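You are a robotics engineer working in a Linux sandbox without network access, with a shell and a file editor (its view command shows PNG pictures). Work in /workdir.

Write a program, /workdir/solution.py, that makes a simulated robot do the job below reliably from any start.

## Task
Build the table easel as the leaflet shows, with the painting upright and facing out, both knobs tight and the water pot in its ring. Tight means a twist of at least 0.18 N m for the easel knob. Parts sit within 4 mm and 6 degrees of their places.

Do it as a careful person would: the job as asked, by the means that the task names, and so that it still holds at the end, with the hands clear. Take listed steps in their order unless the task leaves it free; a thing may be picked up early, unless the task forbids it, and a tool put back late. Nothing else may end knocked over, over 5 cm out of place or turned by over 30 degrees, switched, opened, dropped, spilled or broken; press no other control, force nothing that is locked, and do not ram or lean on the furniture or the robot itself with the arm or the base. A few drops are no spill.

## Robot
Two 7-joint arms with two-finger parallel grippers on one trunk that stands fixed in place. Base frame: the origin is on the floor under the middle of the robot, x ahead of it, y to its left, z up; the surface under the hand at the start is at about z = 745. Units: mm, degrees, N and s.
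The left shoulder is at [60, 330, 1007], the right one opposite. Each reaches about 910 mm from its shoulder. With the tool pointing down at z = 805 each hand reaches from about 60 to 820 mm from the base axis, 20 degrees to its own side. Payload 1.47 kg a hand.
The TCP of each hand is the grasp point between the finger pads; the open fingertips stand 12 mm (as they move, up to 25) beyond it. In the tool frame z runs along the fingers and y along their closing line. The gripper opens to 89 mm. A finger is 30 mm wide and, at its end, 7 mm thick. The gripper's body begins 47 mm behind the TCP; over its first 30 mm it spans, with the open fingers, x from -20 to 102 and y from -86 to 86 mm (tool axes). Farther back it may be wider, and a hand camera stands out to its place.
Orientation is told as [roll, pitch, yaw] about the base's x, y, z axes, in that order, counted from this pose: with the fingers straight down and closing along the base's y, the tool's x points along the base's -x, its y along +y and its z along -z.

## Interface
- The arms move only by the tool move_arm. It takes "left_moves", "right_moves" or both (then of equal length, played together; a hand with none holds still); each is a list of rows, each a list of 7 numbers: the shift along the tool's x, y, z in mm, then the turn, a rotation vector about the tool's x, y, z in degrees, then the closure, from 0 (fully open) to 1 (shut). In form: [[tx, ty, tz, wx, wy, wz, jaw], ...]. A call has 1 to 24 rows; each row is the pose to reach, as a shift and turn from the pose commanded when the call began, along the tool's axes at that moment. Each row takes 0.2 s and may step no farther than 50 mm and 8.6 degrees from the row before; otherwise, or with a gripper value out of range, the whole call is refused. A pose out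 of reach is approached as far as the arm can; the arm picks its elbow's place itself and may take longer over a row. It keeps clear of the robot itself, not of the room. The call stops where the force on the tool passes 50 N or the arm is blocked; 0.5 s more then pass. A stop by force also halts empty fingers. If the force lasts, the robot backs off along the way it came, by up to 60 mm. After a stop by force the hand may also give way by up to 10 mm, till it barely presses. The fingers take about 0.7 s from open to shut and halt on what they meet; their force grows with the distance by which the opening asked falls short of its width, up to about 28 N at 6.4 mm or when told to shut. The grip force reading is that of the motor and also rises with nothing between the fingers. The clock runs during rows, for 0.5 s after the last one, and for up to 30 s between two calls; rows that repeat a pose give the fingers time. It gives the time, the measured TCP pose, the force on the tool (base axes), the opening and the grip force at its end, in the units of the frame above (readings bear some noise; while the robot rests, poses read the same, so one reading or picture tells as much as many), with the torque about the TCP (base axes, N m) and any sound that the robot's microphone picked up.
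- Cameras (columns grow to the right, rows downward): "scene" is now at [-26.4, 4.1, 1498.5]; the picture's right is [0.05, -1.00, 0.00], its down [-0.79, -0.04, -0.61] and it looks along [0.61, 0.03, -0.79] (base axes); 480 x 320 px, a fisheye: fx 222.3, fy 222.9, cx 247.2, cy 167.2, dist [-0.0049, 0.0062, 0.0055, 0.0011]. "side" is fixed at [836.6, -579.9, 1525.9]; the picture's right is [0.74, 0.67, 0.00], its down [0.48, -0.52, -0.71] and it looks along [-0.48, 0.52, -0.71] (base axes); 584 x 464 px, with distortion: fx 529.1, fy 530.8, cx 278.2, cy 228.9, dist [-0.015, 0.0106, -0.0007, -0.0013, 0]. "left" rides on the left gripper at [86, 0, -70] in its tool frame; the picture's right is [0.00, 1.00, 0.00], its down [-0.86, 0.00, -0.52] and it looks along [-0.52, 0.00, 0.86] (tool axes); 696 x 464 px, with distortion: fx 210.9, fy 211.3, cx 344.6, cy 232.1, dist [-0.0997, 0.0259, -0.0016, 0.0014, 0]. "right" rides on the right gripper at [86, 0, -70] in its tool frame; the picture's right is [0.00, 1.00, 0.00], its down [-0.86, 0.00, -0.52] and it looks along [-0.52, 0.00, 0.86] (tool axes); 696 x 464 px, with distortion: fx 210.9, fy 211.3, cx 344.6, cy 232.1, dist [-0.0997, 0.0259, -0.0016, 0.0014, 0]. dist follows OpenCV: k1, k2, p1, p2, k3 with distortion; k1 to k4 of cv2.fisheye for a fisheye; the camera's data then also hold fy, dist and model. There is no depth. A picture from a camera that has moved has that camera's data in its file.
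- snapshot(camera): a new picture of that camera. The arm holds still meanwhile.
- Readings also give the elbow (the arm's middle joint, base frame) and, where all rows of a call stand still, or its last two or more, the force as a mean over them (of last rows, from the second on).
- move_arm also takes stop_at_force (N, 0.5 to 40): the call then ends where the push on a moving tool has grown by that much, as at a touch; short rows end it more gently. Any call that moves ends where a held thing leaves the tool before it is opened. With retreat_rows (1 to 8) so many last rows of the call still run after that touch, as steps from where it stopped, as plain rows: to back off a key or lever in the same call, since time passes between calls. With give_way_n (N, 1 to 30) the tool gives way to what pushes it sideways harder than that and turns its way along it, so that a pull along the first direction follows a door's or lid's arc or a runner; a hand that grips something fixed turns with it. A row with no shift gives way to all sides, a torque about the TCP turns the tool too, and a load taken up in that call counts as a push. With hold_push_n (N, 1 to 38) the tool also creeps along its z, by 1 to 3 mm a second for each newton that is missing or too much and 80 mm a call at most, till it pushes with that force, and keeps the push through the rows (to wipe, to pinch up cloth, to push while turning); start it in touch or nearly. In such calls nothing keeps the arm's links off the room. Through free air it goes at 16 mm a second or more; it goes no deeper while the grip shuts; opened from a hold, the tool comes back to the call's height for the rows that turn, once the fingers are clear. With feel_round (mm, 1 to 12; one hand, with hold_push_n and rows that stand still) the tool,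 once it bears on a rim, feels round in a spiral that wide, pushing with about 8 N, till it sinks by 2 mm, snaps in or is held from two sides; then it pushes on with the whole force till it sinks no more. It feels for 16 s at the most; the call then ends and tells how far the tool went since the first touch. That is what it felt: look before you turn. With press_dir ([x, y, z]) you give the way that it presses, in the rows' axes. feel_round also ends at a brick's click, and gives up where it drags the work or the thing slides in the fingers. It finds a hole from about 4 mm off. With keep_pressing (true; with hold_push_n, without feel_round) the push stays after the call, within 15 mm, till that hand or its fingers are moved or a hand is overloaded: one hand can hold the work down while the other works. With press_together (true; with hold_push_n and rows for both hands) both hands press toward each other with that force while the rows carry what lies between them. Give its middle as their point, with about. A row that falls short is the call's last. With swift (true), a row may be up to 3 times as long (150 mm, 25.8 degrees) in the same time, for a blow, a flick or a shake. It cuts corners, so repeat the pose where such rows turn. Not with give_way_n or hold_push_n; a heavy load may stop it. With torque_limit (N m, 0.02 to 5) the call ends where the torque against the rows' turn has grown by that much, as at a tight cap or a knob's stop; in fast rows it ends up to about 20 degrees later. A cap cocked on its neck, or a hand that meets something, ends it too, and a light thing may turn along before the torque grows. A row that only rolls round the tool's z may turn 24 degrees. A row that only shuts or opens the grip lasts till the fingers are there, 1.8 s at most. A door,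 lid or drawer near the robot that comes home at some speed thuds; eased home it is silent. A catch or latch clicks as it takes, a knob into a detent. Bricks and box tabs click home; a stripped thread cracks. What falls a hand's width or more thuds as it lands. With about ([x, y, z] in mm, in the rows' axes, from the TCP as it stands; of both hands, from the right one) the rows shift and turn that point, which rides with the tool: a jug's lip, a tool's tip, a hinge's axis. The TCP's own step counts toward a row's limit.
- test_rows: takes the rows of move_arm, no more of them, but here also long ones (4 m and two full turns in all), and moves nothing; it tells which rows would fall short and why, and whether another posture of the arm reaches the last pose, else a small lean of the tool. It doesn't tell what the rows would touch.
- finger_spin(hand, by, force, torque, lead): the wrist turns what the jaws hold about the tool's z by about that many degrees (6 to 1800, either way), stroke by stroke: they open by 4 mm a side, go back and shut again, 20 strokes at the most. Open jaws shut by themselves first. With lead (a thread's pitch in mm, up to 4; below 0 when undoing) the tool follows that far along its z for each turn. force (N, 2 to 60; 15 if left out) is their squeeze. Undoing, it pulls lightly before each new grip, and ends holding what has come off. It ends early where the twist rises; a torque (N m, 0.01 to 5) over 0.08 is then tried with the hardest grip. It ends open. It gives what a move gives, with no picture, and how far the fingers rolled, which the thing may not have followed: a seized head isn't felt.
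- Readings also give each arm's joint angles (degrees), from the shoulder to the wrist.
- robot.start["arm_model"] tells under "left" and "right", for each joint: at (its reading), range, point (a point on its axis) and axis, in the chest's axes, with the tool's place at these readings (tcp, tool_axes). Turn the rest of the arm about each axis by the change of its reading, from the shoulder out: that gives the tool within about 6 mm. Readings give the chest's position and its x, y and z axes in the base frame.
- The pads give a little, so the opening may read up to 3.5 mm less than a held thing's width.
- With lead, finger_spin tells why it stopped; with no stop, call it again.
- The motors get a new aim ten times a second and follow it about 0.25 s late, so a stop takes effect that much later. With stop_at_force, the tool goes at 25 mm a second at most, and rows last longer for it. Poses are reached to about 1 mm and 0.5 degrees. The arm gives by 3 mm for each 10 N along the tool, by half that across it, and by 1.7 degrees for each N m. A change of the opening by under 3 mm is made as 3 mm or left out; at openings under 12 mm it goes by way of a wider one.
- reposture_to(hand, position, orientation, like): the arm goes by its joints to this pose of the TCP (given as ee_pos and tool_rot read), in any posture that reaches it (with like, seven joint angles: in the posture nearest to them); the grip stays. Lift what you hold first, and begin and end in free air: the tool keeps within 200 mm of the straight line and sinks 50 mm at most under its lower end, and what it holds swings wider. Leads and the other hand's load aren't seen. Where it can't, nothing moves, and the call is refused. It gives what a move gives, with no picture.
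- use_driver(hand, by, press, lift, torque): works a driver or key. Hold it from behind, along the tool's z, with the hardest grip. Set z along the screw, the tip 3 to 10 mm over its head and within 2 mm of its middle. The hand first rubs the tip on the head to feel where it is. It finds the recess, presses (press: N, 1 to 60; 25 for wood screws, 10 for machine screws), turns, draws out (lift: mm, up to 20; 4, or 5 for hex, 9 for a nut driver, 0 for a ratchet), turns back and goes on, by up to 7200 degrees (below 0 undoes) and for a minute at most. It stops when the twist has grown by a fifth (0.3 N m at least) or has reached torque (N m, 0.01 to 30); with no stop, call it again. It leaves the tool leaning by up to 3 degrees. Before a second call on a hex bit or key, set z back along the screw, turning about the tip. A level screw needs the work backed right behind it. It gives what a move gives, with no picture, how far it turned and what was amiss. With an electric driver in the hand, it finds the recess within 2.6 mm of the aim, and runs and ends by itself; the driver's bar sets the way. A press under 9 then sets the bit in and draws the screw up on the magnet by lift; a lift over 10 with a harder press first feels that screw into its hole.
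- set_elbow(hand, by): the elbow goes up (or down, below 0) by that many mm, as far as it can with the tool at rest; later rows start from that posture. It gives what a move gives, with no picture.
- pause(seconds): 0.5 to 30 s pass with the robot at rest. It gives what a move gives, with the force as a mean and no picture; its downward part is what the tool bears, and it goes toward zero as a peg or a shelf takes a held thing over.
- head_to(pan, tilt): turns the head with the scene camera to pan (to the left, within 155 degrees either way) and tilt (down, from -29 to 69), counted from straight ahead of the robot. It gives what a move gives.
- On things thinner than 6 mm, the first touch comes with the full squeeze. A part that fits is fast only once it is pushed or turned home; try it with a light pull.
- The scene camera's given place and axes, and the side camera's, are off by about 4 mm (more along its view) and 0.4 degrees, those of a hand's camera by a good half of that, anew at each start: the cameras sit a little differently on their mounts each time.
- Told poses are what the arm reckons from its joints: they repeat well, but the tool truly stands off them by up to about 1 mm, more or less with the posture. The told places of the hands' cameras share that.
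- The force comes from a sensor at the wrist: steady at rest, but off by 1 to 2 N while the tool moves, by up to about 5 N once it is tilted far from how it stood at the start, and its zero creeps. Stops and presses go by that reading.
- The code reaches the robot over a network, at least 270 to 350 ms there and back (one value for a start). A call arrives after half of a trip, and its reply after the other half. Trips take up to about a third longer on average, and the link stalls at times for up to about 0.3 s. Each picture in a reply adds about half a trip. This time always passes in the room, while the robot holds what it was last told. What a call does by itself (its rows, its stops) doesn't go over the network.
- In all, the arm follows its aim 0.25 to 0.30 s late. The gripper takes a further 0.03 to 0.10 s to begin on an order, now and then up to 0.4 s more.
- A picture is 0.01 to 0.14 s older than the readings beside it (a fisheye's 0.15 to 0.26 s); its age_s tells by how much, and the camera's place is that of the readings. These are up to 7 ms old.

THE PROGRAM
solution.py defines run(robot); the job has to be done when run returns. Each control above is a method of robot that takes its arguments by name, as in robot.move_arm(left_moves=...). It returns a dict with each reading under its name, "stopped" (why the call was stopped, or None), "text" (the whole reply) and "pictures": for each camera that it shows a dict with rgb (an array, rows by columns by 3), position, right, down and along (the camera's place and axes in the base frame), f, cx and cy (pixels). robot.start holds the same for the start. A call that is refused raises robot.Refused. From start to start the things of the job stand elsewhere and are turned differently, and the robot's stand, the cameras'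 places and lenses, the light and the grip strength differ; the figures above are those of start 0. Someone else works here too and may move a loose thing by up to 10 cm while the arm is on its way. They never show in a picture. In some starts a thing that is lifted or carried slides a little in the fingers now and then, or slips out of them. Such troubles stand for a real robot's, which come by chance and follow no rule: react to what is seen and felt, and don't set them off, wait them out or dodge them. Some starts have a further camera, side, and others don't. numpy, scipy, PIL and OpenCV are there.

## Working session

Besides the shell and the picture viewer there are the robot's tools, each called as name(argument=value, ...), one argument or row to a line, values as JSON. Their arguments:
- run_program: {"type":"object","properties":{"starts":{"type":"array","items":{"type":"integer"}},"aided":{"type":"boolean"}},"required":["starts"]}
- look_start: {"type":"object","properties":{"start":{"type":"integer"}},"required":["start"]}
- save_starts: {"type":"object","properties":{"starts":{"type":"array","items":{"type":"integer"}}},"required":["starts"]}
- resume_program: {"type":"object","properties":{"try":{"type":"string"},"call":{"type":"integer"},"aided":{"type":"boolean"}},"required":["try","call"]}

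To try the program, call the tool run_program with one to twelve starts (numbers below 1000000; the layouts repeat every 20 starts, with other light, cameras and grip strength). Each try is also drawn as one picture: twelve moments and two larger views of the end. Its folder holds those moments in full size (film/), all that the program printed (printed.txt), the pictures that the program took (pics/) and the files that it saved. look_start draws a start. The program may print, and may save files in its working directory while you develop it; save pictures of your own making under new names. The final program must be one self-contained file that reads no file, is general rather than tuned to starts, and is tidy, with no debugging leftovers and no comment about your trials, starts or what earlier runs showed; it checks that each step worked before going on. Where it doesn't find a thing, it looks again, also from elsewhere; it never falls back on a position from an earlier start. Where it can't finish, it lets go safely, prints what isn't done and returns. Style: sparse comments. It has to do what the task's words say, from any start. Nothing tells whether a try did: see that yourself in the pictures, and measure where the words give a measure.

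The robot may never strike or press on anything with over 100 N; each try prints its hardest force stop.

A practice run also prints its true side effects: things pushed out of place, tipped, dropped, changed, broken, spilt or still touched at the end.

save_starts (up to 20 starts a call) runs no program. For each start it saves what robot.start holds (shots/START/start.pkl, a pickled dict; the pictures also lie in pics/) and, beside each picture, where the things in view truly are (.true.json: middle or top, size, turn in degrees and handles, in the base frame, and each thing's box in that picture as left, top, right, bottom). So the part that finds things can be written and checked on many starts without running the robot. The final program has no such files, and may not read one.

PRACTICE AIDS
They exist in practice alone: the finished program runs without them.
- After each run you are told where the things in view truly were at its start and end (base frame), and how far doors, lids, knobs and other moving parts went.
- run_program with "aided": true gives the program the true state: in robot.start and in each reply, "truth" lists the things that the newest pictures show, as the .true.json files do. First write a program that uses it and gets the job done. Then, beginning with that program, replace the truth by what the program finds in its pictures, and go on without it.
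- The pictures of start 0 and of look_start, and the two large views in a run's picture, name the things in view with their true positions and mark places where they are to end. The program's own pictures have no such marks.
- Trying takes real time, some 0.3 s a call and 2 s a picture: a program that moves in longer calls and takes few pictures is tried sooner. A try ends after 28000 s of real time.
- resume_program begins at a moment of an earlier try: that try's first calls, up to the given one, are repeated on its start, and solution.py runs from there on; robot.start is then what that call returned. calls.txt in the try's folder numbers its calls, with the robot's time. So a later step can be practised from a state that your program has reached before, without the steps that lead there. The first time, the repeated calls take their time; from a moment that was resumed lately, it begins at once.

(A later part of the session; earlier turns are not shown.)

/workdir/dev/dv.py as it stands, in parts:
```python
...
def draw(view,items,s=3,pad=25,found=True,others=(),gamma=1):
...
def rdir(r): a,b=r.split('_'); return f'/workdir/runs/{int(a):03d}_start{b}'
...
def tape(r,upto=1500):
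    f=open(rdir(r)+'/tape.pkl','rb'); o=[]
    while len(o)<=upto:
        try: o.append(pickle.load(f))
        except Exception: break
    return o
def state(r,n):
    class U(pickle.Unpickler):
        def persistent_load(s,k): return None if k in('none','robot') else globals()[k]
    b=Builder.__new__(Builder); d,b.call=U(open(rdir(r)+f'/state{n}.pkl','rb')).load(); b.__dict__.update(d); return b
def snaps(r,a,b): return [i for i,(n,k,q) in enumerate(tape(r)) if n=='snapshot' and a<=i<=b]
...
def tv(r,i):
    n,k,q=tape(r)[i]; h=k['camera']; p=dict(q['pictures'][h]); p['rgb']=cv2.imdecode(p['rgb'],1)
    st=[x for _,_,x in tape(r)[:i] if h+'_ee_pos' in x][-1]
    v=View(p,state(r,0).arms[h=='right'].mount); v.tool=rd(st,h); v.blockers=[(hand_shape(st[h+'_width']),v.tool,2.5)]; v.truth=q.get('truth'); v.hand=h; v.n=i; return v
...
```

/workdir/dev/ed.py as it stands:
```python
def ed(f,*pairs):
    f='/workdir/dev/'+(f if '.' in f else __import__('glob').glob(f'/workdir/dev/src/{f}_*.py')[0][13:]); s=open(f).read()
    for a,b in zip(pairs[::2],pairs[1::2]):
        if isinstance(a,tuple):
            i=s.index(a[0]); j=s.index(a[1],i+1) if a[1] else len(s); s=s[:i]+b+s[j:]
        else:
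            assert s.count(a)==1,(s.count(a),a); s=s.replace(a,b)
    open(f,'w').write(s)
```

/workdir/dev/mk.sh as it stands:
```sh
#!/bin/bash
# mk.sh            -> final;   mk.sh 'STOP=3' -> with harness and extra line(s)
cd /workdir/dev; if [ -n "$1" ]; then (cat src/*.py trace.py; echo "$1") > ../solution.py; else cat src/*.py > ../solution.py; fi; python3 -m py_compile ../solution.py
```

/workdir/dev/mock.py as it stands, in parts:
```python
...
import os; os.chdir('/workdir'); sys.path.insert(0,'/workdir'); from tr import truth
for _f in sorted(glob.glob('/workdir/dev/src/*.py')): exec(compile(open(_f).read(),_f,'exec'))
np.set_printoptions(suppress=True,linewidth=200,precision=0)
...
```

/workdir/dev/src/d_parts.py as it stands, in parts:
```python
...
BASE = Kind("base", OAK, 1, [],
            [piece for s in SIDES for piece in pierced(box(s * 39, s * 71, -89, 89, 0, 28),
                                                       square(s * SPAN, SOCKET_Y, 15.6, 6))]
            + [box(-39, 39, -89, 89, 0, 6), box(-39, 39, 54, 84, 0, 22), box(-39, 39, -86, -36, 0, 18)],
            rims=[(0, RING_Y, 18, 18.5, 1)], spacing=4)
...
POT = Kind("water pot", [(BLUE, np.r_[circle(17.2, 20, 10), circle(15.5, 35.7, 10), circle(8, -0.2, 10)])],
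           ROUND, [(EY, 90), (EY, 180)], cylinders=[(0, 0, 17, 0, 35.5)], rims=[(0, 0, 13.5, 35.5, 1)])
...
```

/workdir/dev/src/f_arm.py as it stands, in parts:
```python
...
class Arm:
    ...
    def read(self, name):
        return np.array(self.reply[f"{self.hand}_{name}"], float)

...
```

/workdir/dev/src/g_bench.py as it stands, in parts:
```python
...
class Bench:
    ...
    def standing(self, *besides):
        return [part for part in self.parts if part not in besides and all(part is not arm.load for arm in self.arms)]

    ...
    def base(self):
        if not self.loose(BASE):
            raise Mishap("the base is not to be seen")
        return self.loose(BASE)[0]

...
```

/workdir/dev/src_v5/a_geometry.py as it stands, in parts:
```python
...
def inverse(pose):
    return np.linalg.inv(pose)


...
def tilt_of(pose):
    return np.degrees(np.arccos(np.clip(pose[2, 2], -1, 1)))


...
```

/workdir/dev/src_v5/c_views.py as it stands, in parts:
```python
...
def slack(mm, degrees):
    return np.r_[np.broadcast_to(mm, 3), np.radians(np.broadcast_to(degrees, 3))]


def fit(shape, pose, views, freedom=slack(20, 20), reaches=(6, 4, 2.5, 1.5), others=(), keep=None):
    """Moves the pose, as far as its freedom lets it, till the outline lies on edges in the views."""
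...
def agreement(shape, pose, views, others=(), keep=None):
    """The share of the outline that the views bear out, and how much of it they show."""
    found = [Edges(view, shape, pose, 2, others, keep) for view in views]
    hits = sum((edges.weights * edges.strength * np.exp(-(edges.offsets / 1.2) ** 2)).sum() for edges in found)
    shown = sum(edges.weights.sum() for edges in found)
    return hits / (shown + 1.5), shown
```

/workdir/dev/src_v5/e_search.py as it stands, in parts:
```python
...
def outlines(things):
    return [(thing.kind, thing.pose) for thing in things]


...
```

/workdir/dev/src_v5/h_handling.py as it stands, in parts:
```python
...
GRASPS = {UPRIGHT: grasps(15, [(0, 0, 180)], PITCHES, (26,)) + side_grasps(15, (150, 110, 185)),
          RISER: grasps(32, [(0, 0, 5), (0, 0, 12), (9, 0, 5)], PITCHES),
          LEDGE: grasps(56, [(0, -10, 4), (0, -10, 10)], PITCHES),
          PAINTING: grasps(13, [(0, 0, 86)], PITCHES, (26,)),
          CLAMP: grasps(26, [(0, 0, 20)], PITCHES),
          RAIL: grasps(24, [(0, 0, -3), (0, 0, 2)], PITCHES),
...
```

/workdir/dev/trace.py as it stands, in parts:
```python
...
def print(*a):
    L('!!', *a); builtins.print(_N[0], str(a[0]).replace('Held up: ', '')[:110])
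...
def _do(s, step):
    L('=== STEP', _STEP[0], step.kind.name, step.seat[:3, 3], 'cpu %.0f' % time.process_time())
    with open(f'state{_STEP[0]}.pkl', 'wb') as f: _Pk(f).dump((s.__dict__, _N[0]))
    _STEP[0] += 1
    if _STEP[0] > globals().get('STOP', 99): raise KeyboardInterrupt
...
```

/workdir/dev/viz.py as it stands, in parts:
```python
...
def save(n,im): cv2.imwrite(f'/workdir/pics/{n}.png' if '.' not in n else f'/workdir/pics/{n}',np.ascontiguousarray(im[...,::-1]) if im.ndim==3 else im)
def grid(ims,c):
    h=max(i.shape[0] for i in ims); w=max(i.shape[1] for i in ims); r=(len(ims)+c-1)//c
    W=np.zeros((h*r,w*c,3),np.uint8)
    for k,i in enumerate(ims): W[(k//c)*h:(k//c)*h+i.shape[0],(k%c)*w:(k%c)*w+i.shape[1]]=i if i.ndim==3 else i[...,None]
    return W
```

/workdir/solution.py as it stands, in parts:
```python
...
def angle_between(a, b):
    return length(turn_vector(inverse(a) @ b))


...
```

run_program(
  starts=[332,352,343,344,345,347,349,354],
  aided=true,
)

```text
start 332: the program ran to its end; ended at 1285 s after 603 calls; force stops 0; side effects: none; picture: runs/042_start332/film.png
truly, at the start (base frame, mm): easel base middle [509.0, 68.0, 759.0], turned -78.0 degrees; easel upright middle [625.0, 390.0, 872.0], turned -90.0 degrees; riser block middle [560.0, 470.0, 756.0], turned -8.0 degrees; easel upright middle [625.0, 320.0, 872.0], turned -90.0 degrees; riser block middle [617.0, 243.0, 764.0], turned 1.0 degrees; canvas ledge middle [472.0, 320.0, 765.0], turned -90.0 degrees; flower painting middle [620.0, -160.0, 813.0], turned -90.0 degrees; clamp bar middle [528.0, -287.0, 766.0], turned -65.0 degrees; head rail middle [390.0, 320.0, 766.0], turned -90.0 degrees; blue water pot middle [539.0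, -155.0, 771.0], turned 107.0 degrees; easel knob middle [370.0, -234.0, 765.0], turned 177.0 degrees; easel knob middle [425.0, -240.0, 765.0], turned -90.0 degrees; easel parts board middle [510.0, 320.0, 761.0], turned -90.0 degrees; easel fittings board middle [510.0, -160.0, 758.0], turned -90.0 degrees
truly, at the end (base frame, mm): easel base middle [509.0, 68.0, 759.0], turned -78.0 degrees; easel upright middle [511.0, 125.0, 870.0], turned -80.0 degrees; riser block middle [533.0, 17.0, 784.0], turned -78.0 degrees; easel upright middle [534.0, 17.0, 870.0], turned 101.0 degrees; riser block middle [511.0, 124.0, 784.0], turned 12.0 degrees; canvas ledge middle [512.0, 68.0, 807.0], turned -78.0 degrees; flower painting middle [501.0, 66.0, 867.0], turned -78.0 degrees; clamp bar middle [509.0, 68.0, 937.0], turned -78.0 degrees; head rail middle [523.0, 70.0, 972.0], turned 102.0 degrees; blue water pot middle [448.0, 56.0, 769.0], turned -127.0 degrees; easel knob middle [511.0, 125.0, 989.0], turned 139.0 degrees; easel knob middle [534.0, 17.0, 989.0], turned 28.0 degrees
60 the upright has slid in the fingers.
137 the riser slipped out of the fingers.
173 the riser slipped out of the fingers.
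463 A knob is tightened with 0.27 N m.
567 A knob is tightened with 0.26 N m.
585 SHIFTED step 10 by 20
589 the base has moved.
601 The easel is built.
steps 11

start 352: the program ran to its end; ended at 1116 s after 552 calls; force stops 0; side effects: none; picture: runs/042_start352/film.png
truly, at the start (base frame, mm): easel base middle [509.0, 68.0, 759.0], turned -78.0 degrees; easel upright middle [625.0, 390.0, 872.0], turned -90.0 degrees; riser block middle [560.0, 470.0, 756.0], turned -8.0 degrees; easel upright middle [625.0, 320.0, 872.0], turned -90.0 degrees; riser block middle [617.0, 243.0, 764.0], turned 1.0 degrees; canvas ledge middle [472.0, 320.0, 765.0], turned -90.0 degrees; flower painting middle [620.0, -160.0, 813.0], turned -90.0 degrees; clamp bar middle [528.0, -287.0, 766.0], turned -65.0 degrees; head rail middle [390.0, 320.0, 766.0], turned -90.0 degrees; blue water pot middle [539.0, -155.0, 771.0], turned 107.0 degrees; easel knob middle [370.0, -234.0, 765.0], turned 177.0 degrees; easel knob middle [425.0, -240.0, 765.0], turned -90.0 degrees; easel parts board middle [510.0, 320.0, 761.0], turned -90.0 degrees; easel fittings board middle [510.0, -160.0, 758.0], turned -90.0 degrees
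truly, at the end (base frame, mm): easel base middle [507.0, 68.0, 759.0], turned -79.0 degrees; easel upright middle [510.0, 124.0, 870.0], turned -170.0 degrees; riser block middle [510.0, 124.0, 784.0], turned -79.0 degrees; easel upright middle [532.0, 17.0, 870.0], turned 101.0 degrees; riser block middle [532.0, 16.0, 784.0], turned -78.0 degrees; canvas ledge middle [511.0, 68.0, 807.0], turned -79.0 degrees; flower painting middle [498.0, 66.0, 867.0], turned -79.0 degrees; clamp bar middle [508.0, 67.0, 937.0], turned -79.0 degrees; head rail middle [521.0, 70.0, 972.0], turned 102.0 degrees; blue water pot middle [448.0, 55.0, 769.0], turned 20.0 degrees; easel knob middle [510.0, 124.0, 989.0], turned -148.0 degrees; easel knob middle [532.0, 17.0, 989.0], turned -176.0 degrees
88 the upright slipped out of the fingers.
131 the fingers missed the riser.
311 SHIFTED step 8 by 17
317 the base has moved.
412 A knob is tightened with 0.26 N m.
518 A knob is tightened with 0.26 N m.
549 The easel is built.
steps 11

start 343: the program ran to its end; ended at 1203 s after 567 calls; force stops 0; side effects: none; picture: runs/042_start343/film.png
truly, at the start (base frame, mm): easel base middle [531.0, 23.0, 759.0], turned -99.0 degrees; easel upright middle [621.0, 335.0, 872.0], turned -95.0 degrees; riser block middle [505.0, 410.0, 761.0], turned 23.0 degrees; easel upright middle [616.0, 265.0, 872.0], turned -95.0 degrees; riser block middle [571.0, 262.0, 764.0], turned -163.0 degrees; canvas ledge middle [463.0, 278.0, 765.0], turned -95.0 degrees; flower painting middle [626.0, -205.0, 813.0], turned -90.0 degrees; clamp bar middle [537.0, -206.0, 773.0], turned -90.0 degrees; head rail middle [381.0, 285.0, 766.0], turned -95.0 degrees;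 blue water pot middle [459.0, -199.0, 771.0], turned -96.0 degrees; easel knob middle [704.0, -255.0, 757.0], turned 155.0 degrees; easel knob middle [387.0, -256.0, 765.0], turned -109.0 degrees; easel fittings board middle [516.0, -206.0, 758.0], turned -90.0 degrees; easel parts board middle [501.0, 275.0, 761.0], turned -95.0 degrees; easel leaflet middle [813.0, 38.0, 878.0], turned -86.0 degrees
truly, at the end (base frame, mm): easel base middle [530.0, 23.0, 759.0], turned -99.0 degrees; easel upright middle [552.0, 75.0, 870.0], turned 79.0 degrees; riser block middle [552.0, 75.0, 784.0], turned -99.0 degrees; easel upright middle [535.0, -33.0, 870.0], turned 81.0 degrees; riser block middle [535.0, -33.0, 784.0], turned 81.0 degrees; canvas ledge middle [534.0, 23.0, 807.0], turned -99.0 degrees; flower painting middle [522.0, 25.0, 867.0], turned -99.0 degrees; clamp bar middle [530.0, 23.0, 937.0], turned -99.0 degrees; head rail middle [544.0, 21.0, 972.0], turned -98.0 degrees; blue water pot middle [470.0, 33.0, 769.0], turned -45.0 degrees; easel knob middle [553.0, 75.0, 989.0], turned -26.0 degrees; easel knob middle [535.0, -33.0, 989.0], turned 51.0 degrees
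145 SHIFTED step 3 by 45
148 the riser slipped out of the fingers.
175 the base has moved.
287 SHIFTED step 7 by 40
293 the base has moved.
408 A knob is tightened with 0.27 N m.
535 A knob is tightened with 0.27 N m.
565 The easel is built.
steps 11

start 344: the program ran to its end; ended at 1031 s after 525 calls; force stops 0; side effects: none; picture: runs/042_start344/film.png
truly, at the start (base frame, mm): easel base middle [446.0, 12.0, 759.0], turned -105.0 degrees; easel upright middle [618.0, 368.0, 872.0], turned -88.0 degrees; riser block middle [534.0, 327.0, 764.0], turned 97.0 degrees; easel upright middle [620.0, 298.0, 872.0], turned -88.0 degrees; riser block middle [614.0, 249.0, 764.0], turned 82.0 degrees; canvas ledge middle [467.0, 293.0, 765.0], turned -88.0 degrees; flower painting middle [648.0, -252.0, 813.0], turned -89.0 degrees; clamp bar middle [559.0, -253.0, 773.0], turned -89.0 degrees; head rail middle [385.0, 290.0, 766.0], turned -88.0 degrees; blue water pot middle [496.0, -190.0, 771.0], turned 93.0 degrees; easel knob middle [408.0, -272.0, 765.0], turned 137.0 degrees; easel knob middle [345.0, -312.0, 757.0], turned -103.0 degrees; easel fittings board middle [538.0, -253.0, 758.0], turned -89.0 degrees; easel parts board middle [505.0, 294.0, 761.0], turned -88.0 degrees
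truly, at the end (base frame, mm): easel base middle [446.0, 12.0, 759.0], turned -105.0 degrees; easel upright middle [474.0, 62.0, 870.0], turned -107.0 degrees; riser block middle [474.0, 62.0, 784.0], turned -105.0 degrees; easel upright middle [445.0, -44.0, 870.0], turned 74.0 degrees; riser block middle [445.0, -44.0, 784.0], turned 75.0 degrees; canvas ledge middle [450.0, 11.0, 807.0], turned -105.0 degrees; flower painting middle [438.0, 15.0, 867.0], turned -105.0 degrees; clamp bar middle [447.0, 13.0, 937.0], turned -106.0 degrees; head rail middle [459.0, 8.0, 972.0], turned 75.0 degrees; blue water pot middle [388.0, 29.0, 769.0], turned -116.0 degrees; easel knob middle [445.0, -44.0, 989.0], turned 116.0 degrees; easel knob middle [474.0, 62.0, 989.0], turned -91.0 degrees
147 the riser slipped out of the fingers.
393 A knob is tightened with 0.27 N m.
492 A knob is tightened with 0.26 N m.
522 The easel is built.
steps 11

start 345: the program ran to its end; ended at 1154 s after 567 calls; force stops 0; side effects: none; picture: runs/042_start345/film.png
truly, at the start (base frame, mm): easel base middle [526.0, -74.0, 759.0], turned -96.0 degrees; easel upright middle [625.0, 240.0, 872.0], turned -90.0 degrees; riser block middle [599.0, 303.0, 761.0], turned -80.0 degrees; easel upright middle [625.0, 170.0, 872.0], turned -90.0 degrees; riser block middle [555.0, 150.0, 764.0], turned -90.0 degrees; canvas ledge middle [472.0, 170.0, 765.0], turned -90.0 degrees; flower painting middle [629.0, -305.0, 813.0], turned -90.0 degrees; clamp bar middle [540.0, -305.0, 773.0], turned -90.0 degrees; head rail middle [390.0, 170.0, 766.0], turned -90.0 degrees; blue water pot middle [475.0, -261.0, 771.0], turned 101.0 degrees; easel knob middle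 [336.0, -373.0, 757.0], turned 178.0 degrees; easel knob middle [560.0, -456.0, 757.0], turned -173.0 degrees; easel parts board middle [510.0, 170.0, 761.0], turned -90.0 degrees; easel fittings board middle [519.0, -306.0, 758.0], turned -90.0 degrees
truly, at the end (base frame, mm): easel base middle [526.0, -74.0, 759.0], turned -96.0 degrees; easel upright middle [547.0, -21.0, 870.0], turned -97.0 degrees; riser block middle [546.0, -21.0, 784.0], turned 174.0 degrees; easel upright middle [535.0, -130.0, 870.0], turned -6.0 degrees; riser block middle [534.0, -130.0, 784.0], turned 83.0 degrees; canvas ledge middle [530.0, -74.0, 807.0], turned -96.0 degrees; flower painting middle [517.0, -72.0, 867.0], turned -96.0 degrees; clamp bar middle [528.0, -74.0, 937.0], turned -96.0 degrees; head rail middle [542.0, -75.0, 972.0], turned 85.0 degrees; blue water pot middle [466.0, -67.0, 769.0], turned -11.0 degrees; easel knob middle [536.0, -130.0, 989.0], turned -79.0 degrees; easel knob middle [547.0, -21.0, 989.0], turned 176.0 degrees
115 the riser slipped out of the fingers.
306 SHIFTED step 8 by 41
313 the base has moved.
419 A knob is tightened with 0.26 N m.
534 A knob is tightened with 0.26 N m.
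564 The easel is built.
steps 11

start 347: the program ran to its end; ended at 1096 s after 525 calls; force stops 0; side effects: none; picture: runs/042_start347/film.png
truly, at the start (base frame, mm): easel base middle [556.0, -26.0, 759.0], turned -77.0 degrees; easel upright middle [675.0, 290.0, 872.0], turned -90.0 degrees; riser block middle [676.0, 386.0, 756.0], turned 33.0 degrees; easel upright middle [675.0, 220.0, 872.0], turned -90.0 degrees; riser block middle [683.0, 162.0, 764.0], turned 33.0 degrees; canvas ledge middle [544.0, 295.0, 765.0], turned -90.0 degrees; flower painting middle [670.0, -260.0, 813.0], turned -90.0 degrees; clamp bar middle [581.0, -260.0, 773.0], turned -90.0 degrees; head rail middle [440.0, 220.0, 766.0], turned -90.0 degrees; blue water pot middle [448.0, -207.0, 771.0], turned -148.0 degrees; easel knob middle [516.0, -321.0, 765.0], turned -117.0 degrees; easel knob middle [494.0, -422.0, 757.0], turned 52.0 degrees; easel fittings board middle [560.0, -260.0, 758.0], turned -90.0 degrees; easel parts board middle [560.0, 220.0, 761.0], turned -90.0 degrees
truly, at the end (base frame, mm): easel base middle [555.0, -26.0, 759.0], turned -78.0 degrees; easel upright middle [557.0, 31.0, 870.0], turned 101.0 degrees; riser block middle [557.0, 31.0, 784.0], turned 12.0 degrees; easel upright middle [581.0, -76.0, 870.0], turned -78.0 degrees; riser block middle [580.0, -76.0, 784.0], turned 12.0 degrees; canvas ledge middle [559.0, -25.0, 807.0], turned -78.0 degrees; flower painting middle [547.0, -27.0, 867.0], turned -78.0 degrees; clamp bar middle [556.0, -26.0, 937.0], turned -78.0 degrees; head rail middle [569.0, -23.0, 972.0], turned -77.0 degrees; blue water pot middle [495.0, -38.0, 769.0], turned 86.0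 degrees; easel knob middle [581.0, -76.0, 989.0], turned -25.0 degrees; easel knob middle [558.0, 31.0, 989.0], turned 120.0 degrees
278 the fingers missed the knob.
381 A knob is tightened with 0.27 N m.
486 A knob is tightened with 0.31 N m.
505 SHIFTED step 10 by 15
510 the base has moved.
522 The easel is built.
steps 11

start 349: the program ran to its end; ended at 811 s after 326 calls; force stops 0; side effects: none; picture: runs/042_start349/film.png
truly, at the start (base frame, mm): easel base middle [483.0, 73.0, 759.0], turned -95.0 degrees; easel upright middle [575.0, 390.0, 872.0], turned -90.0 degrees; riser block middle [488.0, 484.0, 756.0], turned -107.0 degrees; easel upright middle [575.0, 320.0, 872.0], turned -90.0 degrees; riser block middle [513.0, 271.0, 764.0], turned 8.0 degrees; canvas ledge middle [423.0, 348.0, 765.0], turned 87.0 degrees; flower painting middle [570.0, -160.0, 813.0], turned -90.0 degrees; clamp bar middle [508.0, -230.0, 772.0], turned 92.0 degrees; head rail middle [340.0, 320.0, 766.0], turned -90.0 degrees; blue water pot middle [485.0, -92.0, 771.0], turned 51.0 degrees; easel knob middle [392.0, -304.0, 757.0], turned -106.0 degrees; easel knob middle [638.0, -281.0, 757.0], turned -137.0 degrees; easel fittings board middle [460.0, -160.0, 758.0], turned -90.0 degrees; easel parts board middle [460.0, 320.0, 761.0], turned -90.0 degrees
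truly, at the end (base frame, mm): easel base middle [483.0, 73.0, 759.0], turned -95.0 degrees; easel upright middle [501.0, 126.0, 870.0], turned 86.0 degrees; riser block middle [502.0, 127.0, 784.0], turned 85.0 degrees; easel upright middle [493.0, 16.0, 870.0], turned 85.0 degrees; riser block middle [493.0, 17.0, 784.0], turned -5.0 degrees; canvas ledge middle [487.0, 72.0, 807.0], turned -95.0 degrees; flower painting middle [475.0, 74.0, 867.0], turned -95.0 degrees; clamp bar middle [484.0, 71.0, 937.0], turned -94.0 degrees; head rail middle [496.0, 69.0, 972.0], turned 86.0 degrees; blue water pot middle [485.0, -92.0, 771.0], turned 51.0 degrees; easel knob middle [392.0, -304.0, 757.0], turned -106.0 degrees; easel knob middle [638.0, -281.0, 757.0], turned -137.0 degrees; easel parts board middle [460.0, 320.0, 761.0], turned -90.0 degrees
145 the riser slipped out of the fingers.
275 SHIFTED step 7 by 35
282 the easel is no longer where it was.
EXC IndexError('list index out of range')
steps 8

start 354: the program ran to its end; ended at 1520 s after 696 calls; force stops 0; side effects: none; picture: runs/042_start354/film.png
truly, at the start (base frame, mm): easel base middle [411.0, 32.0, 759.0], turned -101.0 degrees; easel upright middle [575.0, 340.0, 872.0], turned -90.0 degrees; riser block middle [514.0, 417.0, 756.0], turned 102.0 degrees; easel upright middle [575.0, 270.0, 872.0], turned -90.0 degrees; riser block middle [552.0, 222.0, 764.0], turned -98.0 degrees; canvas ledge middle [439.0, 271.0, 765.0], turned -94.0 degrees; flower painting middle [570.0, -210.0, 813.0], turned -90.0 degrees; clamp bar middle [481.0, -210.0, 773.0], turned -90.0 degrees; head rail middle [340.0, 270.0, 766.0], turned -90.0 degrees; blue water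 pot middle [327.0, -161.0, 771.0], turned -146.0 degrees; easel knob middle [458.0, -359.0, 757.0], turned -96.0 degrees; easel knob middle [290.0, -245.0, 757.0], turned -41.0 degrees; easel parts board middle [460.0, 270.0, 761.0], turned -90.0 degrees; easel fittings board middle [460.0, -210.0, 758.0], turned -90.0 degrees
truly, at the end (base frame, mm): easel base middle [410.0, 32.0, 759.0], turned -102.0 degrees; easel upright middle [435.0, 82.0, 870.0], turned 167.0 degrees; riser block middle [435.0, 83.0, 784.0], turned 79.0 degrees; easel upright middle [413.0, -25.0, 870.0], turned 78.0 degrees; riser block middle [413.0, -25.0, 784.0], turned 168.0 degrees; canvas ledge middle [414.0, 31.0, 807.0], turned -102.0 degrees; flower painting middle [403.0, 35.0, 867.0], turned -102.0 degrees; clamp bar middle [410.0, 31.0, 937.0], turned -102.0 degrees; head rail middle [424.0, 29.0, 972.0], turned -101.0 degrees; blue water pot middle [350.0, 43.0, 769.0], turned 67.0 degrees; easel knob middle [435.0, 82.0, 990.0], turned 55.0 degrees; easel knob middle [413.0, -25.0, 989.0], turned 26.0 degrees
114 the fingers missed the riser.
184 SHIFTED step 4 by 30
212 the ledge does not go in.
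240 the ledge does not go in.
267 the base has moved.
282 the ledge is not seen on its seat.
370 SHIFTED step 6 by 18
376 the base has moved.
540 A knob is tightened with 0.24 N m.
661 A knob is tightened with 0.27 N m.
693 The easel is built.
steps 11
```

```bash
cd /workdir; cp dev/final_v5.py solution.py; grep -A22 Traceback runs/042_start349/log.txt | cut -c1-160 | tail -14; ./lg 42_349 274 330 M | head -50; ./lg 42_354 183 283 M | grep -v "^[0-9]* [lr] " | head -50
```

```text
    persist(self.attempt, step)
    ~~~~~~~^^^^^^^^^^^^^^^^^^^^
  File "solution.py", line 2014, in persist
    _do(s, step)
    ~~~^^^^^^^^^
  File "solution.py", line 2007, in _do
    with open(f'state{_STEP[0]}.pkl', 'wb') as f: _Pk(f).dump((s.__dict__, _N[0]))
                                                  ~~~~~~~~~~~^^^^^^^^^^^^^^^^^^^^^
  File "solution.py", line 2001, in persistent_id
    if isinstance(o, Kind): return [k for k, v in KINDS.items() if v is o][0]
                                   ~~~~~~~~~~~~~~~~~~~~~~~~~~~~~~~~~~~~~~~^^^
IndexError: list index out of range

[326 811s] END cpu 135 291 MB
274 l 6 [339.1 318 853.8] [0 -0.3 -90.4] w 24.1 
275 HELD 0.70/0.66 TRUE d[0.1 -1.8 0.6] y-90 t0
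275 !! SHIFTED step 7 by 35
276 l 24 [355.9 262.9 853.6] [0 -0.1 115.4] w 24.1 
277 l 13 [430.7 80.2 1033.5] [0.1 0 89.4] w 24.1 
278 HELD 0.76/0.66 TRUE d[-0.3 1.9 0.3] y89 t0
279 l 4 [541 77.1 1035] [0.1 0 89.4] w 24.1 
280 HELD 0.80/0.66 TRUE d[0 1.8 0.8] y89 t0
281 l 2 [485.6 39.3 1033.1] [0 0 89.4] w 24.1 
282 HELD 0.80/0.66 TRUE d[0.6 1 0.9] y89 t1
282 !! Held up: the easel is no longer where it was.
283 l 14 {6} [346.6 375.7 1043.4] [0.1 0.1 179.5] w 24.1 
284 HELD SLID [0 -0.1 -1.8][0 -0.3 -0.1] 0.80/0.66 TRUE d[-1.1 -0.3 0.4] y180 t0
285 l 4 {6} [475.2 416.4 1045.4] [0.1 0.1 -179.9] w 24.1 
286 HELD 0.76/0.66 TRUE d[-1.5 0.4 1.4] y-180 t0
287 l 10 {6} [536.2 105.7 1044.1] [0.1 0.1 -180] w 24.1 
288 HELD 0.80/0.66 TRUE d[-1.5 0.7 0.1] y-180 t0
289 l 8 {6} [275 153.4 1045.8] [-0.4 -0.3 -179.9] w 24.1 
290 HELD 0.81/0.66 TRUE d[-1.9 -0.4 0.8] y-180 t1
291 l 12 {6} [248.5 530.8 1058.7] [0.2 0.1 -179.9] w 24.1 
292 l set_ 0 {'hand': 'left', 'by': 300} [248.7 530.5 1058.3] [0.2 0.1 -179.9] w 24.1 
293 r 6 [255.2 -385.4 1044.5] [0.2 0 -179.9] w 88.8 
295 r 10 [555.6 -395 1044.1] [0 -0.1 -179.9] w 88.8 
297 r 8 [495.3 -174.5 1045.5] [0.1 0 -180] w 88.8 
299 r 6 [315.4 -114.9 1045.1] [0 0.1 -179.9] w 88.8 
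300 TRACED base [482.9 70.4 759.8] y-94.5 t0.3 m0.47 TRUE d[-0.1 -2.6 0.8] y-95 t0
301 r 12 {6} [249.8 -530.1 1059.9] [0 0.1 -180] w 88.8 
302 r set_ 0 {'hand': 'right', 'by': 300} [250.1 -529.8 1059.6] [0 0 -179.9] w 88.8 
303 l 16 {6} [444.1 113.8 1035.7] [-0.4 0.4 85.6] w 24.1 
304 HELD 0.80/0.66 TRUE d[0.3 1.4 0.7] y86 t0
305 l 4 {6} [553.7 106.2 1035.5] [-0.4 0.4 85.6] w 24.1 
306 HELD SLID [-0.2 0 -2.8][0 -0.1 -0.1] 0.79/0.66 TRUE d[0.9 1.6 0.7] y86 t0
307 l 2 {6} [495.6 70.3 1038.8] [-0.4 0.4 85.6] w 24.1 
308 HELD 0.78/0.66 TRUE d[-0.2 1.7 1] y86 t0
308 BASE True [-0.9 -0.1 0][0 0 0] 0.75 155 TRUE d[-0.1 -1.7 0.8] y-95 t0
308 STUDS [56.2 14.8] [-53.7 14.3] 0.68 90 0.59 60
309 l 2 [495.9 70.4 1025.9] [-0.4 0.4 86.1] w 24.1 
310 l 10 {2.5} [496.4 70.1 1016.3] [-0.4 0.4 86.1] w 24.1 TOUCH
311 l 1 [496 70.1 1021.6] [-0.4 0.4 86.1] w 24.1 
312 l 2 [495 70.4 1019.3] [-0.4 0.4 86.1] w 24.1 
313 l 6 {2.5} [495.1 70.3 1016.2] [-0.4 0.4 86.1] w 24.1 TOUCH
314 l 1 [494.8 70.3 1021.4] [-0.4 0.4 86.1] w 24.1 
315 l 2 [497.6 68.9 1018.8] [-0.4 0.4 86.1] w 24.1 
316 l 6 {2.5} [497.7 69 1016.2] [-0.4 0.4 86.1] w 24.1 TOUCH
317 l 1 [497.3 69.1 1021.5] [-0.4 0.4 86.1] w 24.1 
318 l 2 [495.9 71.2 1019.2] [-0.4 0.4 86.1] w 24.1 
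319 l 6 {2.5} [495.9 71.2 1008.1] [-0.4 0.4 86.1] w 24.1 
320 l 16 {4.0} [495.8 71.1 994.2] [-0.4 0.4 86.1] w 24.1 TOUCH
321 l 1 [495.7 71.1 994.1] [-0.4 0.4 85.6] w 35.9 
322 l 3 [495.7 71.4 1038.5] [-0.5 0.4 85.6] w 35.9 
184 HELD 0.72/0.76 TRUE d[-0.4 0.2 0.9] y-94 t0
184 !! SHIFTED step 4 by 30
186 HELD 0.77/0.76 TRUE d[0.3 0.2 -0] y-97 t0
188 HELD 0.78/0.76 TRUE d[-0.1 -0.6 0.4] y-97 t0
190 HELD 0.76/0.76 TRUE d[-0.4 -0.2 0.3] y-97 t0
190 BASE True [0.5 3.3 0][0 0 -2.9] 0.22 80 TRUE d[31.3 -7.6 1.2] y-101 t0
190 STUDS [49.4 20.1] [-52.4 7.8] 0.06 45 0.02 13
212 !! Held up: the ledge does not go in.
214 HELD 0.72/0.76 TRUE d[0.4 -0.6 0.4] y-99 t1
216 HELD 0.73/0.76 TRUE d[-0.2 0 0.8] y-99 t1
218 HELD 0.71/0.76 TRUE d[0.1 -0.7 0.8] y-99 t1
218 BASE True [0.2 3.8 0][0 0 -1] 0.33 98 TRUE d[35.1 -8.4 1.2] y-101 t0
218 STUDS [50.8 18.1] [-52.4 7.8] 0.11 48 0.04 12
240 !! Held up: the ledge does not go in.
242 HELD 0.74/0.76 TRUE d[0.2 -0.3 0.2] y-90 t1
246 PLAN 3.8 right g0 [0 0 0 -90] True
253 LOCATE [-0.1 -0.9 -0.9] ledge [397.8 -211.7 764.1] y-90 t0 m0.58 TRUE d[-0.2 -0.7 -0.9] y-90 t0
253 PLAN 3.9 right g0 [0 0 0 -90] True
261 HELD 0.73/0.68 TRUE d[-0.8 -1.1 -0.5] y-90 t0
263 HELD 0.69/0.68 TRUE d[-0.4 -1.3 -1.5] y-100 t0
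265 HELD 0.67/0.68 TRUE d[-0.5 -0.3 -0.7] y-101 t0
267 HELD 0.69/0.68 TRUE d[0.2 -0.3 -1.5] y-101 t0
267 TRACED base [437.1 25.4 758.5] y78.7 t0 m0.50 TRUE d[27.1 -6.6 -0.5] y-101 t0
267 BASE False [-0.4 -8.1 -1.7][-0.1 0 179.3] 0.40 60 TRUE d[27.1 -6.6 -0.5] y-101 t0
267 !! Held up: the base hasd.
270 HELD 0.72/0.68 TRUE d[-0.3 0.8 -0.7] y79 t0
272 HELD 0.66/0.68 TRUE d[0.1 0.3 -1.2] y79 t0
274 HELD 0.70/0.68 TRUE d[0.6 0.8 -0.8] y79 t0
274 BASE True [-0.2 0 -0][0 0 0.1] 0.34 66 TRUE d[27.1 -6.8 -0.5] y-101 t0
274 STUDS [55.9 14.2] [-54.2 14.3] 0.58 16 0.68 58
282 TRACED base [409.2 30.8 758.1] y-100.8 t1 m0.65 TRUE d[-0.8 -1.2 -0.9] y-101 t0
282 BASE False [-0.1 28.6 -0.4][-1.2 0.9 -179.6] 0.79 273 TRUE d[-0.8 -1.2 -0.9] y-101 t0
282 ACCEPT? [-0.4 -6.6 3.1] t8.9 merits 0.22 0.30 TRUE d[-27.6 4.3 2.2] y79 t0
282 !! Held up: the ledge is not seen on its seat.
282 PLAN 6.4 left g5.2 [31.9 2.3 0 76.1] False
```

```bash
cd /workdir/dev; sed -i "s/if isinstance(o, Kind): return \[k for k, v in KINDS.items() if v is o\]\[0\]/if isinstance(o, Kind): return ([k for k, v in KINDS.items() if v is o] + ['BASE'])[0]/" trace.py
cat > t51.py <<'EOF'
from dv import *
import os
ims=[]
for r in sys.argv[1].split():
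    log=open(rdir(r)+'/log.txt').read().splitlines(); step=-1
    for l in log:
        if '=== STEP' in l: step=int(l.split('STEP')[1].split()[0])
        if 'BASE True' not in l or step!=10: continue
        n=int(l[1:].split()[0]); b=state(r,step); views=[tv(r,i) for i in snaps(r,0,n)[-2:]]
        o=outlines(b.standing(b.base))
        for v in views: v.blockers.append((POT,v.tool@inverse(GRASPS[POT][0].pose),4))
        p=fit(BASE,b.base.pose,views,slack([5,5,2],[.05,.05,3]),others=o)
        q=fit(BASE,b.base.pose,views,slack([5,5,5],[2,2,3]),others=o)
        print(r,l.split(']')[-2][:12] if 0 else '', 'fit %.2f %d last %.2f'%(*agreement(BASE,p,views,o),agreement(BASE,p,views[-1:],o)[0]),(p-b.base.pose)[:3,3].round(1),'free %.2f'%agreement(BASE,q,views,o)[0],(q-b.base.pose)[:3,3].round(1),'t%.1f'%tilt_of(q),l[l.index('TRUE'):])
        if len(ims)<4: ims+=[draw(v,[(BASE,p)],500,others=o) for v in views]
        break
    tape.cache_clear()
save('potbase'+sys.argv[2],grid(ims,4))
EOF
python3 t51.py '32_200 32_203 32_205 32_221 32_201 32_207 37_306 37_314 37_315' a > /tmp/a.txt 2>&1 & python3 t51.py '42_332 42_352 42_343 42_344 42_345 42_354 37_317 37_319 37_310' b > /tmp/b.txt 2>&1; wait; cat /tmp/a.txt /tmp/b.txt
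```

```text
32_200  fit 0.60 525 last 0.60 [-0.6  0.1 -3. ] free 0.60 [-0.6 -0.  -2.8] t0.2 TRUE d[0.8 0.6 2.2] y175.0 t0
32_203  fit 0.64 529 last 0.66 [ 0.1 -0.2 -3. ] free 0.65 [ 0.2 -0.2 -2.9] t0.2 TRUE d[0.4 0.6 1.7] y-99.0 t0
32_205  fit 0.63 492 last 0.62 [-0.4  0.7 -1.1] free 0.63 [-0.2  0.7 -0.9] t0.2 TRUE d[-0.7  1.2  0.4] y-96.0 t0
32_221  fit 0.67 491 last 0.68 [-0.   0.6 -2.1] free 0.67 [-0.   0.5 -2.1] t0.1 TRUE d[-0.2  0.6  1.2] y-98.0 t0
32_201  fit 0.54 491 last 0.55 [-0.6 -0.2 -1. ] free 0.55 [-0.3  0.1 -0.4] t0.6 TRUE d[-1.1  0.6  1. ] y-98.0 t0
32_207  fit 0.66 514 last 0.64 [-0.3 -0.3 -1.6] free 0.66 [-0.2 -0.3 -1.4] t0.2 TRUE d[ 0.4 -0.2  1.3] y-78.0 t0
37_314  fit 0.70 521 last 0.72 [ 0.4  0.5 -1.5] free 0.70 [ 0.6  0.5 -1.4] t0.2 TRUE d[0.5 0.1 0.9] y-101.0 t0
42_332  fit 0.63 523 last 0.63 [-0.2 -0.8 -1.7] free 0.63 [-0.2 -0.8 -1.7] t0.2 TRUE d[-0.8 -0.6 -1.2] y-78.0 t0
42_352  fit 0.63 494 last 0.66 [ 0.7 -1.2 -0.2] free 0.65 [ 0.6 -1.1  0.2] t0.6 TRUE d[ 0.1 -1.6  0.3] y-79.0 t0
42_343  fit 0.62 527 last 0.61 [ 0.2  0.6 -3.7] free 0.62 [ 0.2  0.6 -3.7] t0.2 TRUE d[-0.2  0.3  3. ] y-99.0 t0
42_344  fit 0.66 521 last 0.65 [-0.7 -0.2 -2. ] free 0.66 [-0.7 -0.2 -2. ] t0.1 TRUE d[0.4 1.1 1.1] y-105.0 t0
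42_345  fit 0.62 492 last 0.60 [-0.3  0.3 -0.5] free 0.64 [-0.   0.3 -0.1] t0.3 TRUE d[ 0.8  0.8 -0.5] y-96.0 t0
42_354  fit 0.63 514 last 0.61 [ 0.2  0.5 -0.6] free 0.63 [ 0.2  0.5 -0.6] t0.1 TRUE d[-0.4 -1.4  0.1] y-102.0 t0
37_317  fit 0.58 493 last 0.56 [-0.9 -0.2 -1.4] free 0.58 [-1.1 -0.1 -1.2] t0.3 TRUE d[-0.8 -0.3  0.8] y78.0 t0
37_319  fit 0.57 519 last 0.59 [ 0.4  0.7 -2.5] free 0.60 [ 0.2  0.5 -1.9] t0.7 TRUE d[-1.8  0.3  1. ] y89.0 t0
37_310  fit 0.57 510 last 0.57 [ 0.6 -2.  -0.1] free 0.56 [ 0.6 -1.9 -0.2] t0.1 TRUE d[ 1.3 -0.8  1.8] y118.0 t0
```

View /workdir/pics/potbasea.png

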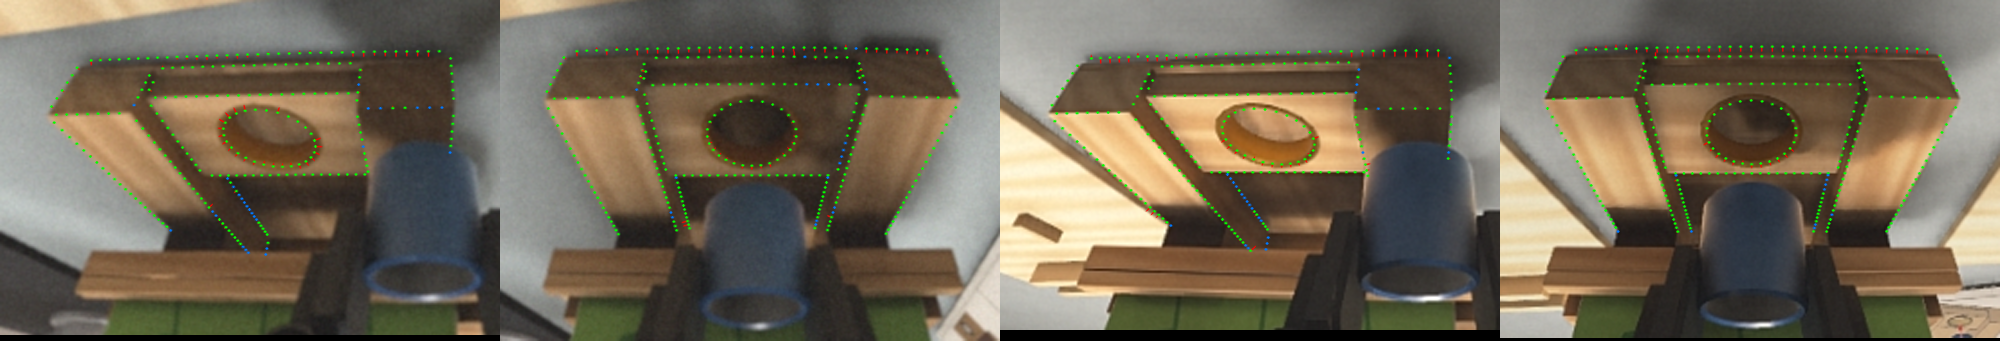

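```bash
cd /workdir/dev; python3 - <<'EOF'
from ed import ed
ed('g','''        """Finds the base again, with all that is built on it, after it has moved."""
''','''        """Finds the base again, with all that is built on it. If it seems to have turned round, it stays in doubt."""
''',"        base.merit = easel.merit\n","        base.merit = easel.merit * (angle_between(easel.pose, base.pose) < 90)\n")
EOF
./mk.sh; cp ../solution.py final_v6.py; awk 'length>120 {print FILENAME": "FNR}' final_v6.py; python3 -m pyflakes final_v6.py 2>/dev/null | head; diff final_v5.py final_v6.py; python3 mock.py '[1,12,47]'
```

```text
531a532,539
> def assembly(parts):
>     """The base with these parts on their seats, as one kind."""
>     pieces = [(BASE, BASE.boxes)] + [(part.kind, part.kind.boxes + part.seat[:3, 3]) for part in parts]
>     paint = [(kind.paint, lattice([box(a[0], b[0], a[1], b[1], b[2], b[2] + 0.4) for a, b in boxes], 12))
>              for kind, boxes in pieces if isinstance(kind.paint, int)]
>     return Kind("easel", paint, 1, [], np.concatenate([boxes for _, boxes in pieces]), spacing=4)
> 
> 
853a862
> ALONG_FOREARM = np.array([(0, -45), (0, 45), (0.2, -40), (0.2, 40), (0.4, 0), (0.6, 0)])
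928c937
<         """With the elbow up: points on the forearm, the last joint's roll, and how near the arm is to its limits."""
---
>         """With the elbow up: points in wrist and forearm, the last joint's roll, and how near the limits are."""
940c949
<         links = self.shoulder + wrist[:, None] + np.linspace(0, 0.6, 4)[:, None] * to_elbow[:, None]
---
>         links = (self.shoulder + wrist)[:, None] + ALONG_FOREARM @ np.stack([to_elbow, unit(np.cross(forearm, z))], 1)
1075c1084
< LEAST_MERIT = {PAINTING: 0.16, POT: 0.26, UPRIGHT: 0.33, BASE: 0.35, RAIL: 0.38}
---
> LEAST_MERIT = {"painting": 0.16, "water pot": 0.26, "upright": 0.33, "easel": 0.36, "head rail": 0.38}
1211c1220,1222
<                 arm.look()
---
>                 view = arm.look()
>                 if self.built_in():
>                     self.check_base([view])
1317,1318c1328
<         kind, middle = thing.kind, thing.middle
<         above = [tool_pose(middle + 165 * EZ, way) for way in (yaw, arm.bearing(middle) + 180)]
---
>         above = [tool_pose(thing.middle + 165 * EZ, way) for way in (yaw, arm.bearing(thing.middle) + 180)]
1322,1323c1332,1338
<         known = self.standing(thing) if kind is not BASE else self.standing(thing, *self.built_in())
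<         best, least, reach = polish(thing, views, outlines(known)), LEAST_MERIT.get(kind, 0.44), 150 + kind.radius
---
>         self.trace(thing, views, self.standing(thing))
>         return views
> 
>     def trace(self, thing, views, known):
>         """Finds the thing in these views, at its last place or near it."""
>         kind, middle = thing.kind, thing.middle
>         best, least, reach = polish(thing, views, outlines(known)), LEAST_MERIT.get(kind.name, 0.44), 150 + kind.radius
1336d1350
<         return views
1338c1352,1360
<     def check_base(self, arm, views):
---
>     def trace_base(self, views):
>         """Finds the base again, with all that is built on it. If it seems to have turned round, it stays in doubt."""
>         base, easel = self.base, Thing(assembly(self.built_in()), self.base.pose)
>         base.merit, self.wary_drives = 0, 6
>         self.trace(easel, views, self.standing(base, *self.built_in()))
>         base.merit = easel.merit * (angle_between(easel.pose, base.pose) < 90)
>         self.move_base(easel.pose)
> 
>     def check_base(self, views):
1346c1368
<             base.pose = blend(base.pose, raised(pose, (base.pose - pose)[2, 3]), ramp(shown, 30, 120))
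---
>             self.move_base(blend(base.pose, raised(pose, (base.pose - pose)[2, 3]), ramp(shown, 30, 120)))
1348,1349c1370
<             self.locate(arm, base, lean_and_yaw(arm.aim)[3])
<         self.move_base(base.pose)
---
>             self.trace_base(views)
1666a1688,1689
>         if not self.base.merit:
>             self.trace_base(self.overview())
1677,1681c1700,1701
<         lost = [kind for kind in (BASE, step.kind)
<                 if sum(part.merit > 0 for part in self.loose(kind)) + len(self.built_in(kind)) < KIT[kind]]
<         if lost:
<             self.take_stock(Chart(self.overview(), *AREA), lost, fallen=True)
<             self.move_base(self.base.pose)
---
>         if sum(part.merit > 0 for part in self.loose(step.kind)) + len(self.built_in(step.kind)) < KIT[step.kind]:
>             self.take_stock(Chart(self.overview(), *AREA), [step.kind], fallen=True)
1703c1723
<         if not self.check_base(arm, views):
---
>         if not self.check_base(views):
1730c1750
<         self.check_base(arm, views)
---
>         self.check_base(views)
47 !there is no free way for the left hand.
```

```bash
cd /workdir/dev; sed 's#dev/src/\*.py#dev/src_v5/*.py#' mock.py > /tmp/mock5.py; timeout 570 python3 mock.py 'range(40,60)' > /tmp/ma.txt 2>&1 & timeout 570 python3 /tmp/mock5.py 'range(40,60)' > /tmp/mb.txt 2>&1; wait; echo v6; cut -c1-200 /tmp/ma.txt; echo v5; cut -c1-200 /tmp/mb.txt; cmp ../solution.py final_v6.py && echo solution=v6
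```

```text
v6
42 kn:r0/0*,r0/0
43 kn:r0/0*,r0/0
47 !there is no free way for the left hand.
50 kn:r1/15*,r0/0
56 kn:r0/15*,r0/0
v5
42 kn:r0/0*,r0/0
43 kn:r0/0*,r0/0
50 kn:r1/15*,r0/0
56 kn:r0/15*,r0/0
solution=v6
```

```bash
cd /workdir; cmp solution.py dev/final_v6.py && echo same; wc -l solution.py; python3 -c "import ast;ast.parse(open('solution.py').read())"; ls; cat dev/chk.py
```

```text
same
1928 solution.py
__pycache__
dev
lg
pics
runs
shots
solution.py
start0
tr.py
import numpy as np,sys
# base x y yaw | ledge | painting | clamp | rail | pot | knob | knob  (x y, copied from the run's true end places)
N=[('ledge',0,4),('painting',0,-8),('clamp',0,.5),('rail',0,14),('pot',0,-61),('knob',55,14),('knob',55,14)]
for l in sys.stdin:
    v=list(map(float,l.split())); a=np.radians(v[3]); R=np.array([[np.cos(a),np.sin(a)],[-np.sin(a),np.cos(a)]])
    d=(np.reshape(v[4:],(-1,2))-v[1:3])@R.T
    print(int(v[0]),*['%s %.1f'%(n,np.hypot(abs(p[0])-x,p[1]-y)) for (n,x,y),p in zip(N,d)])
```

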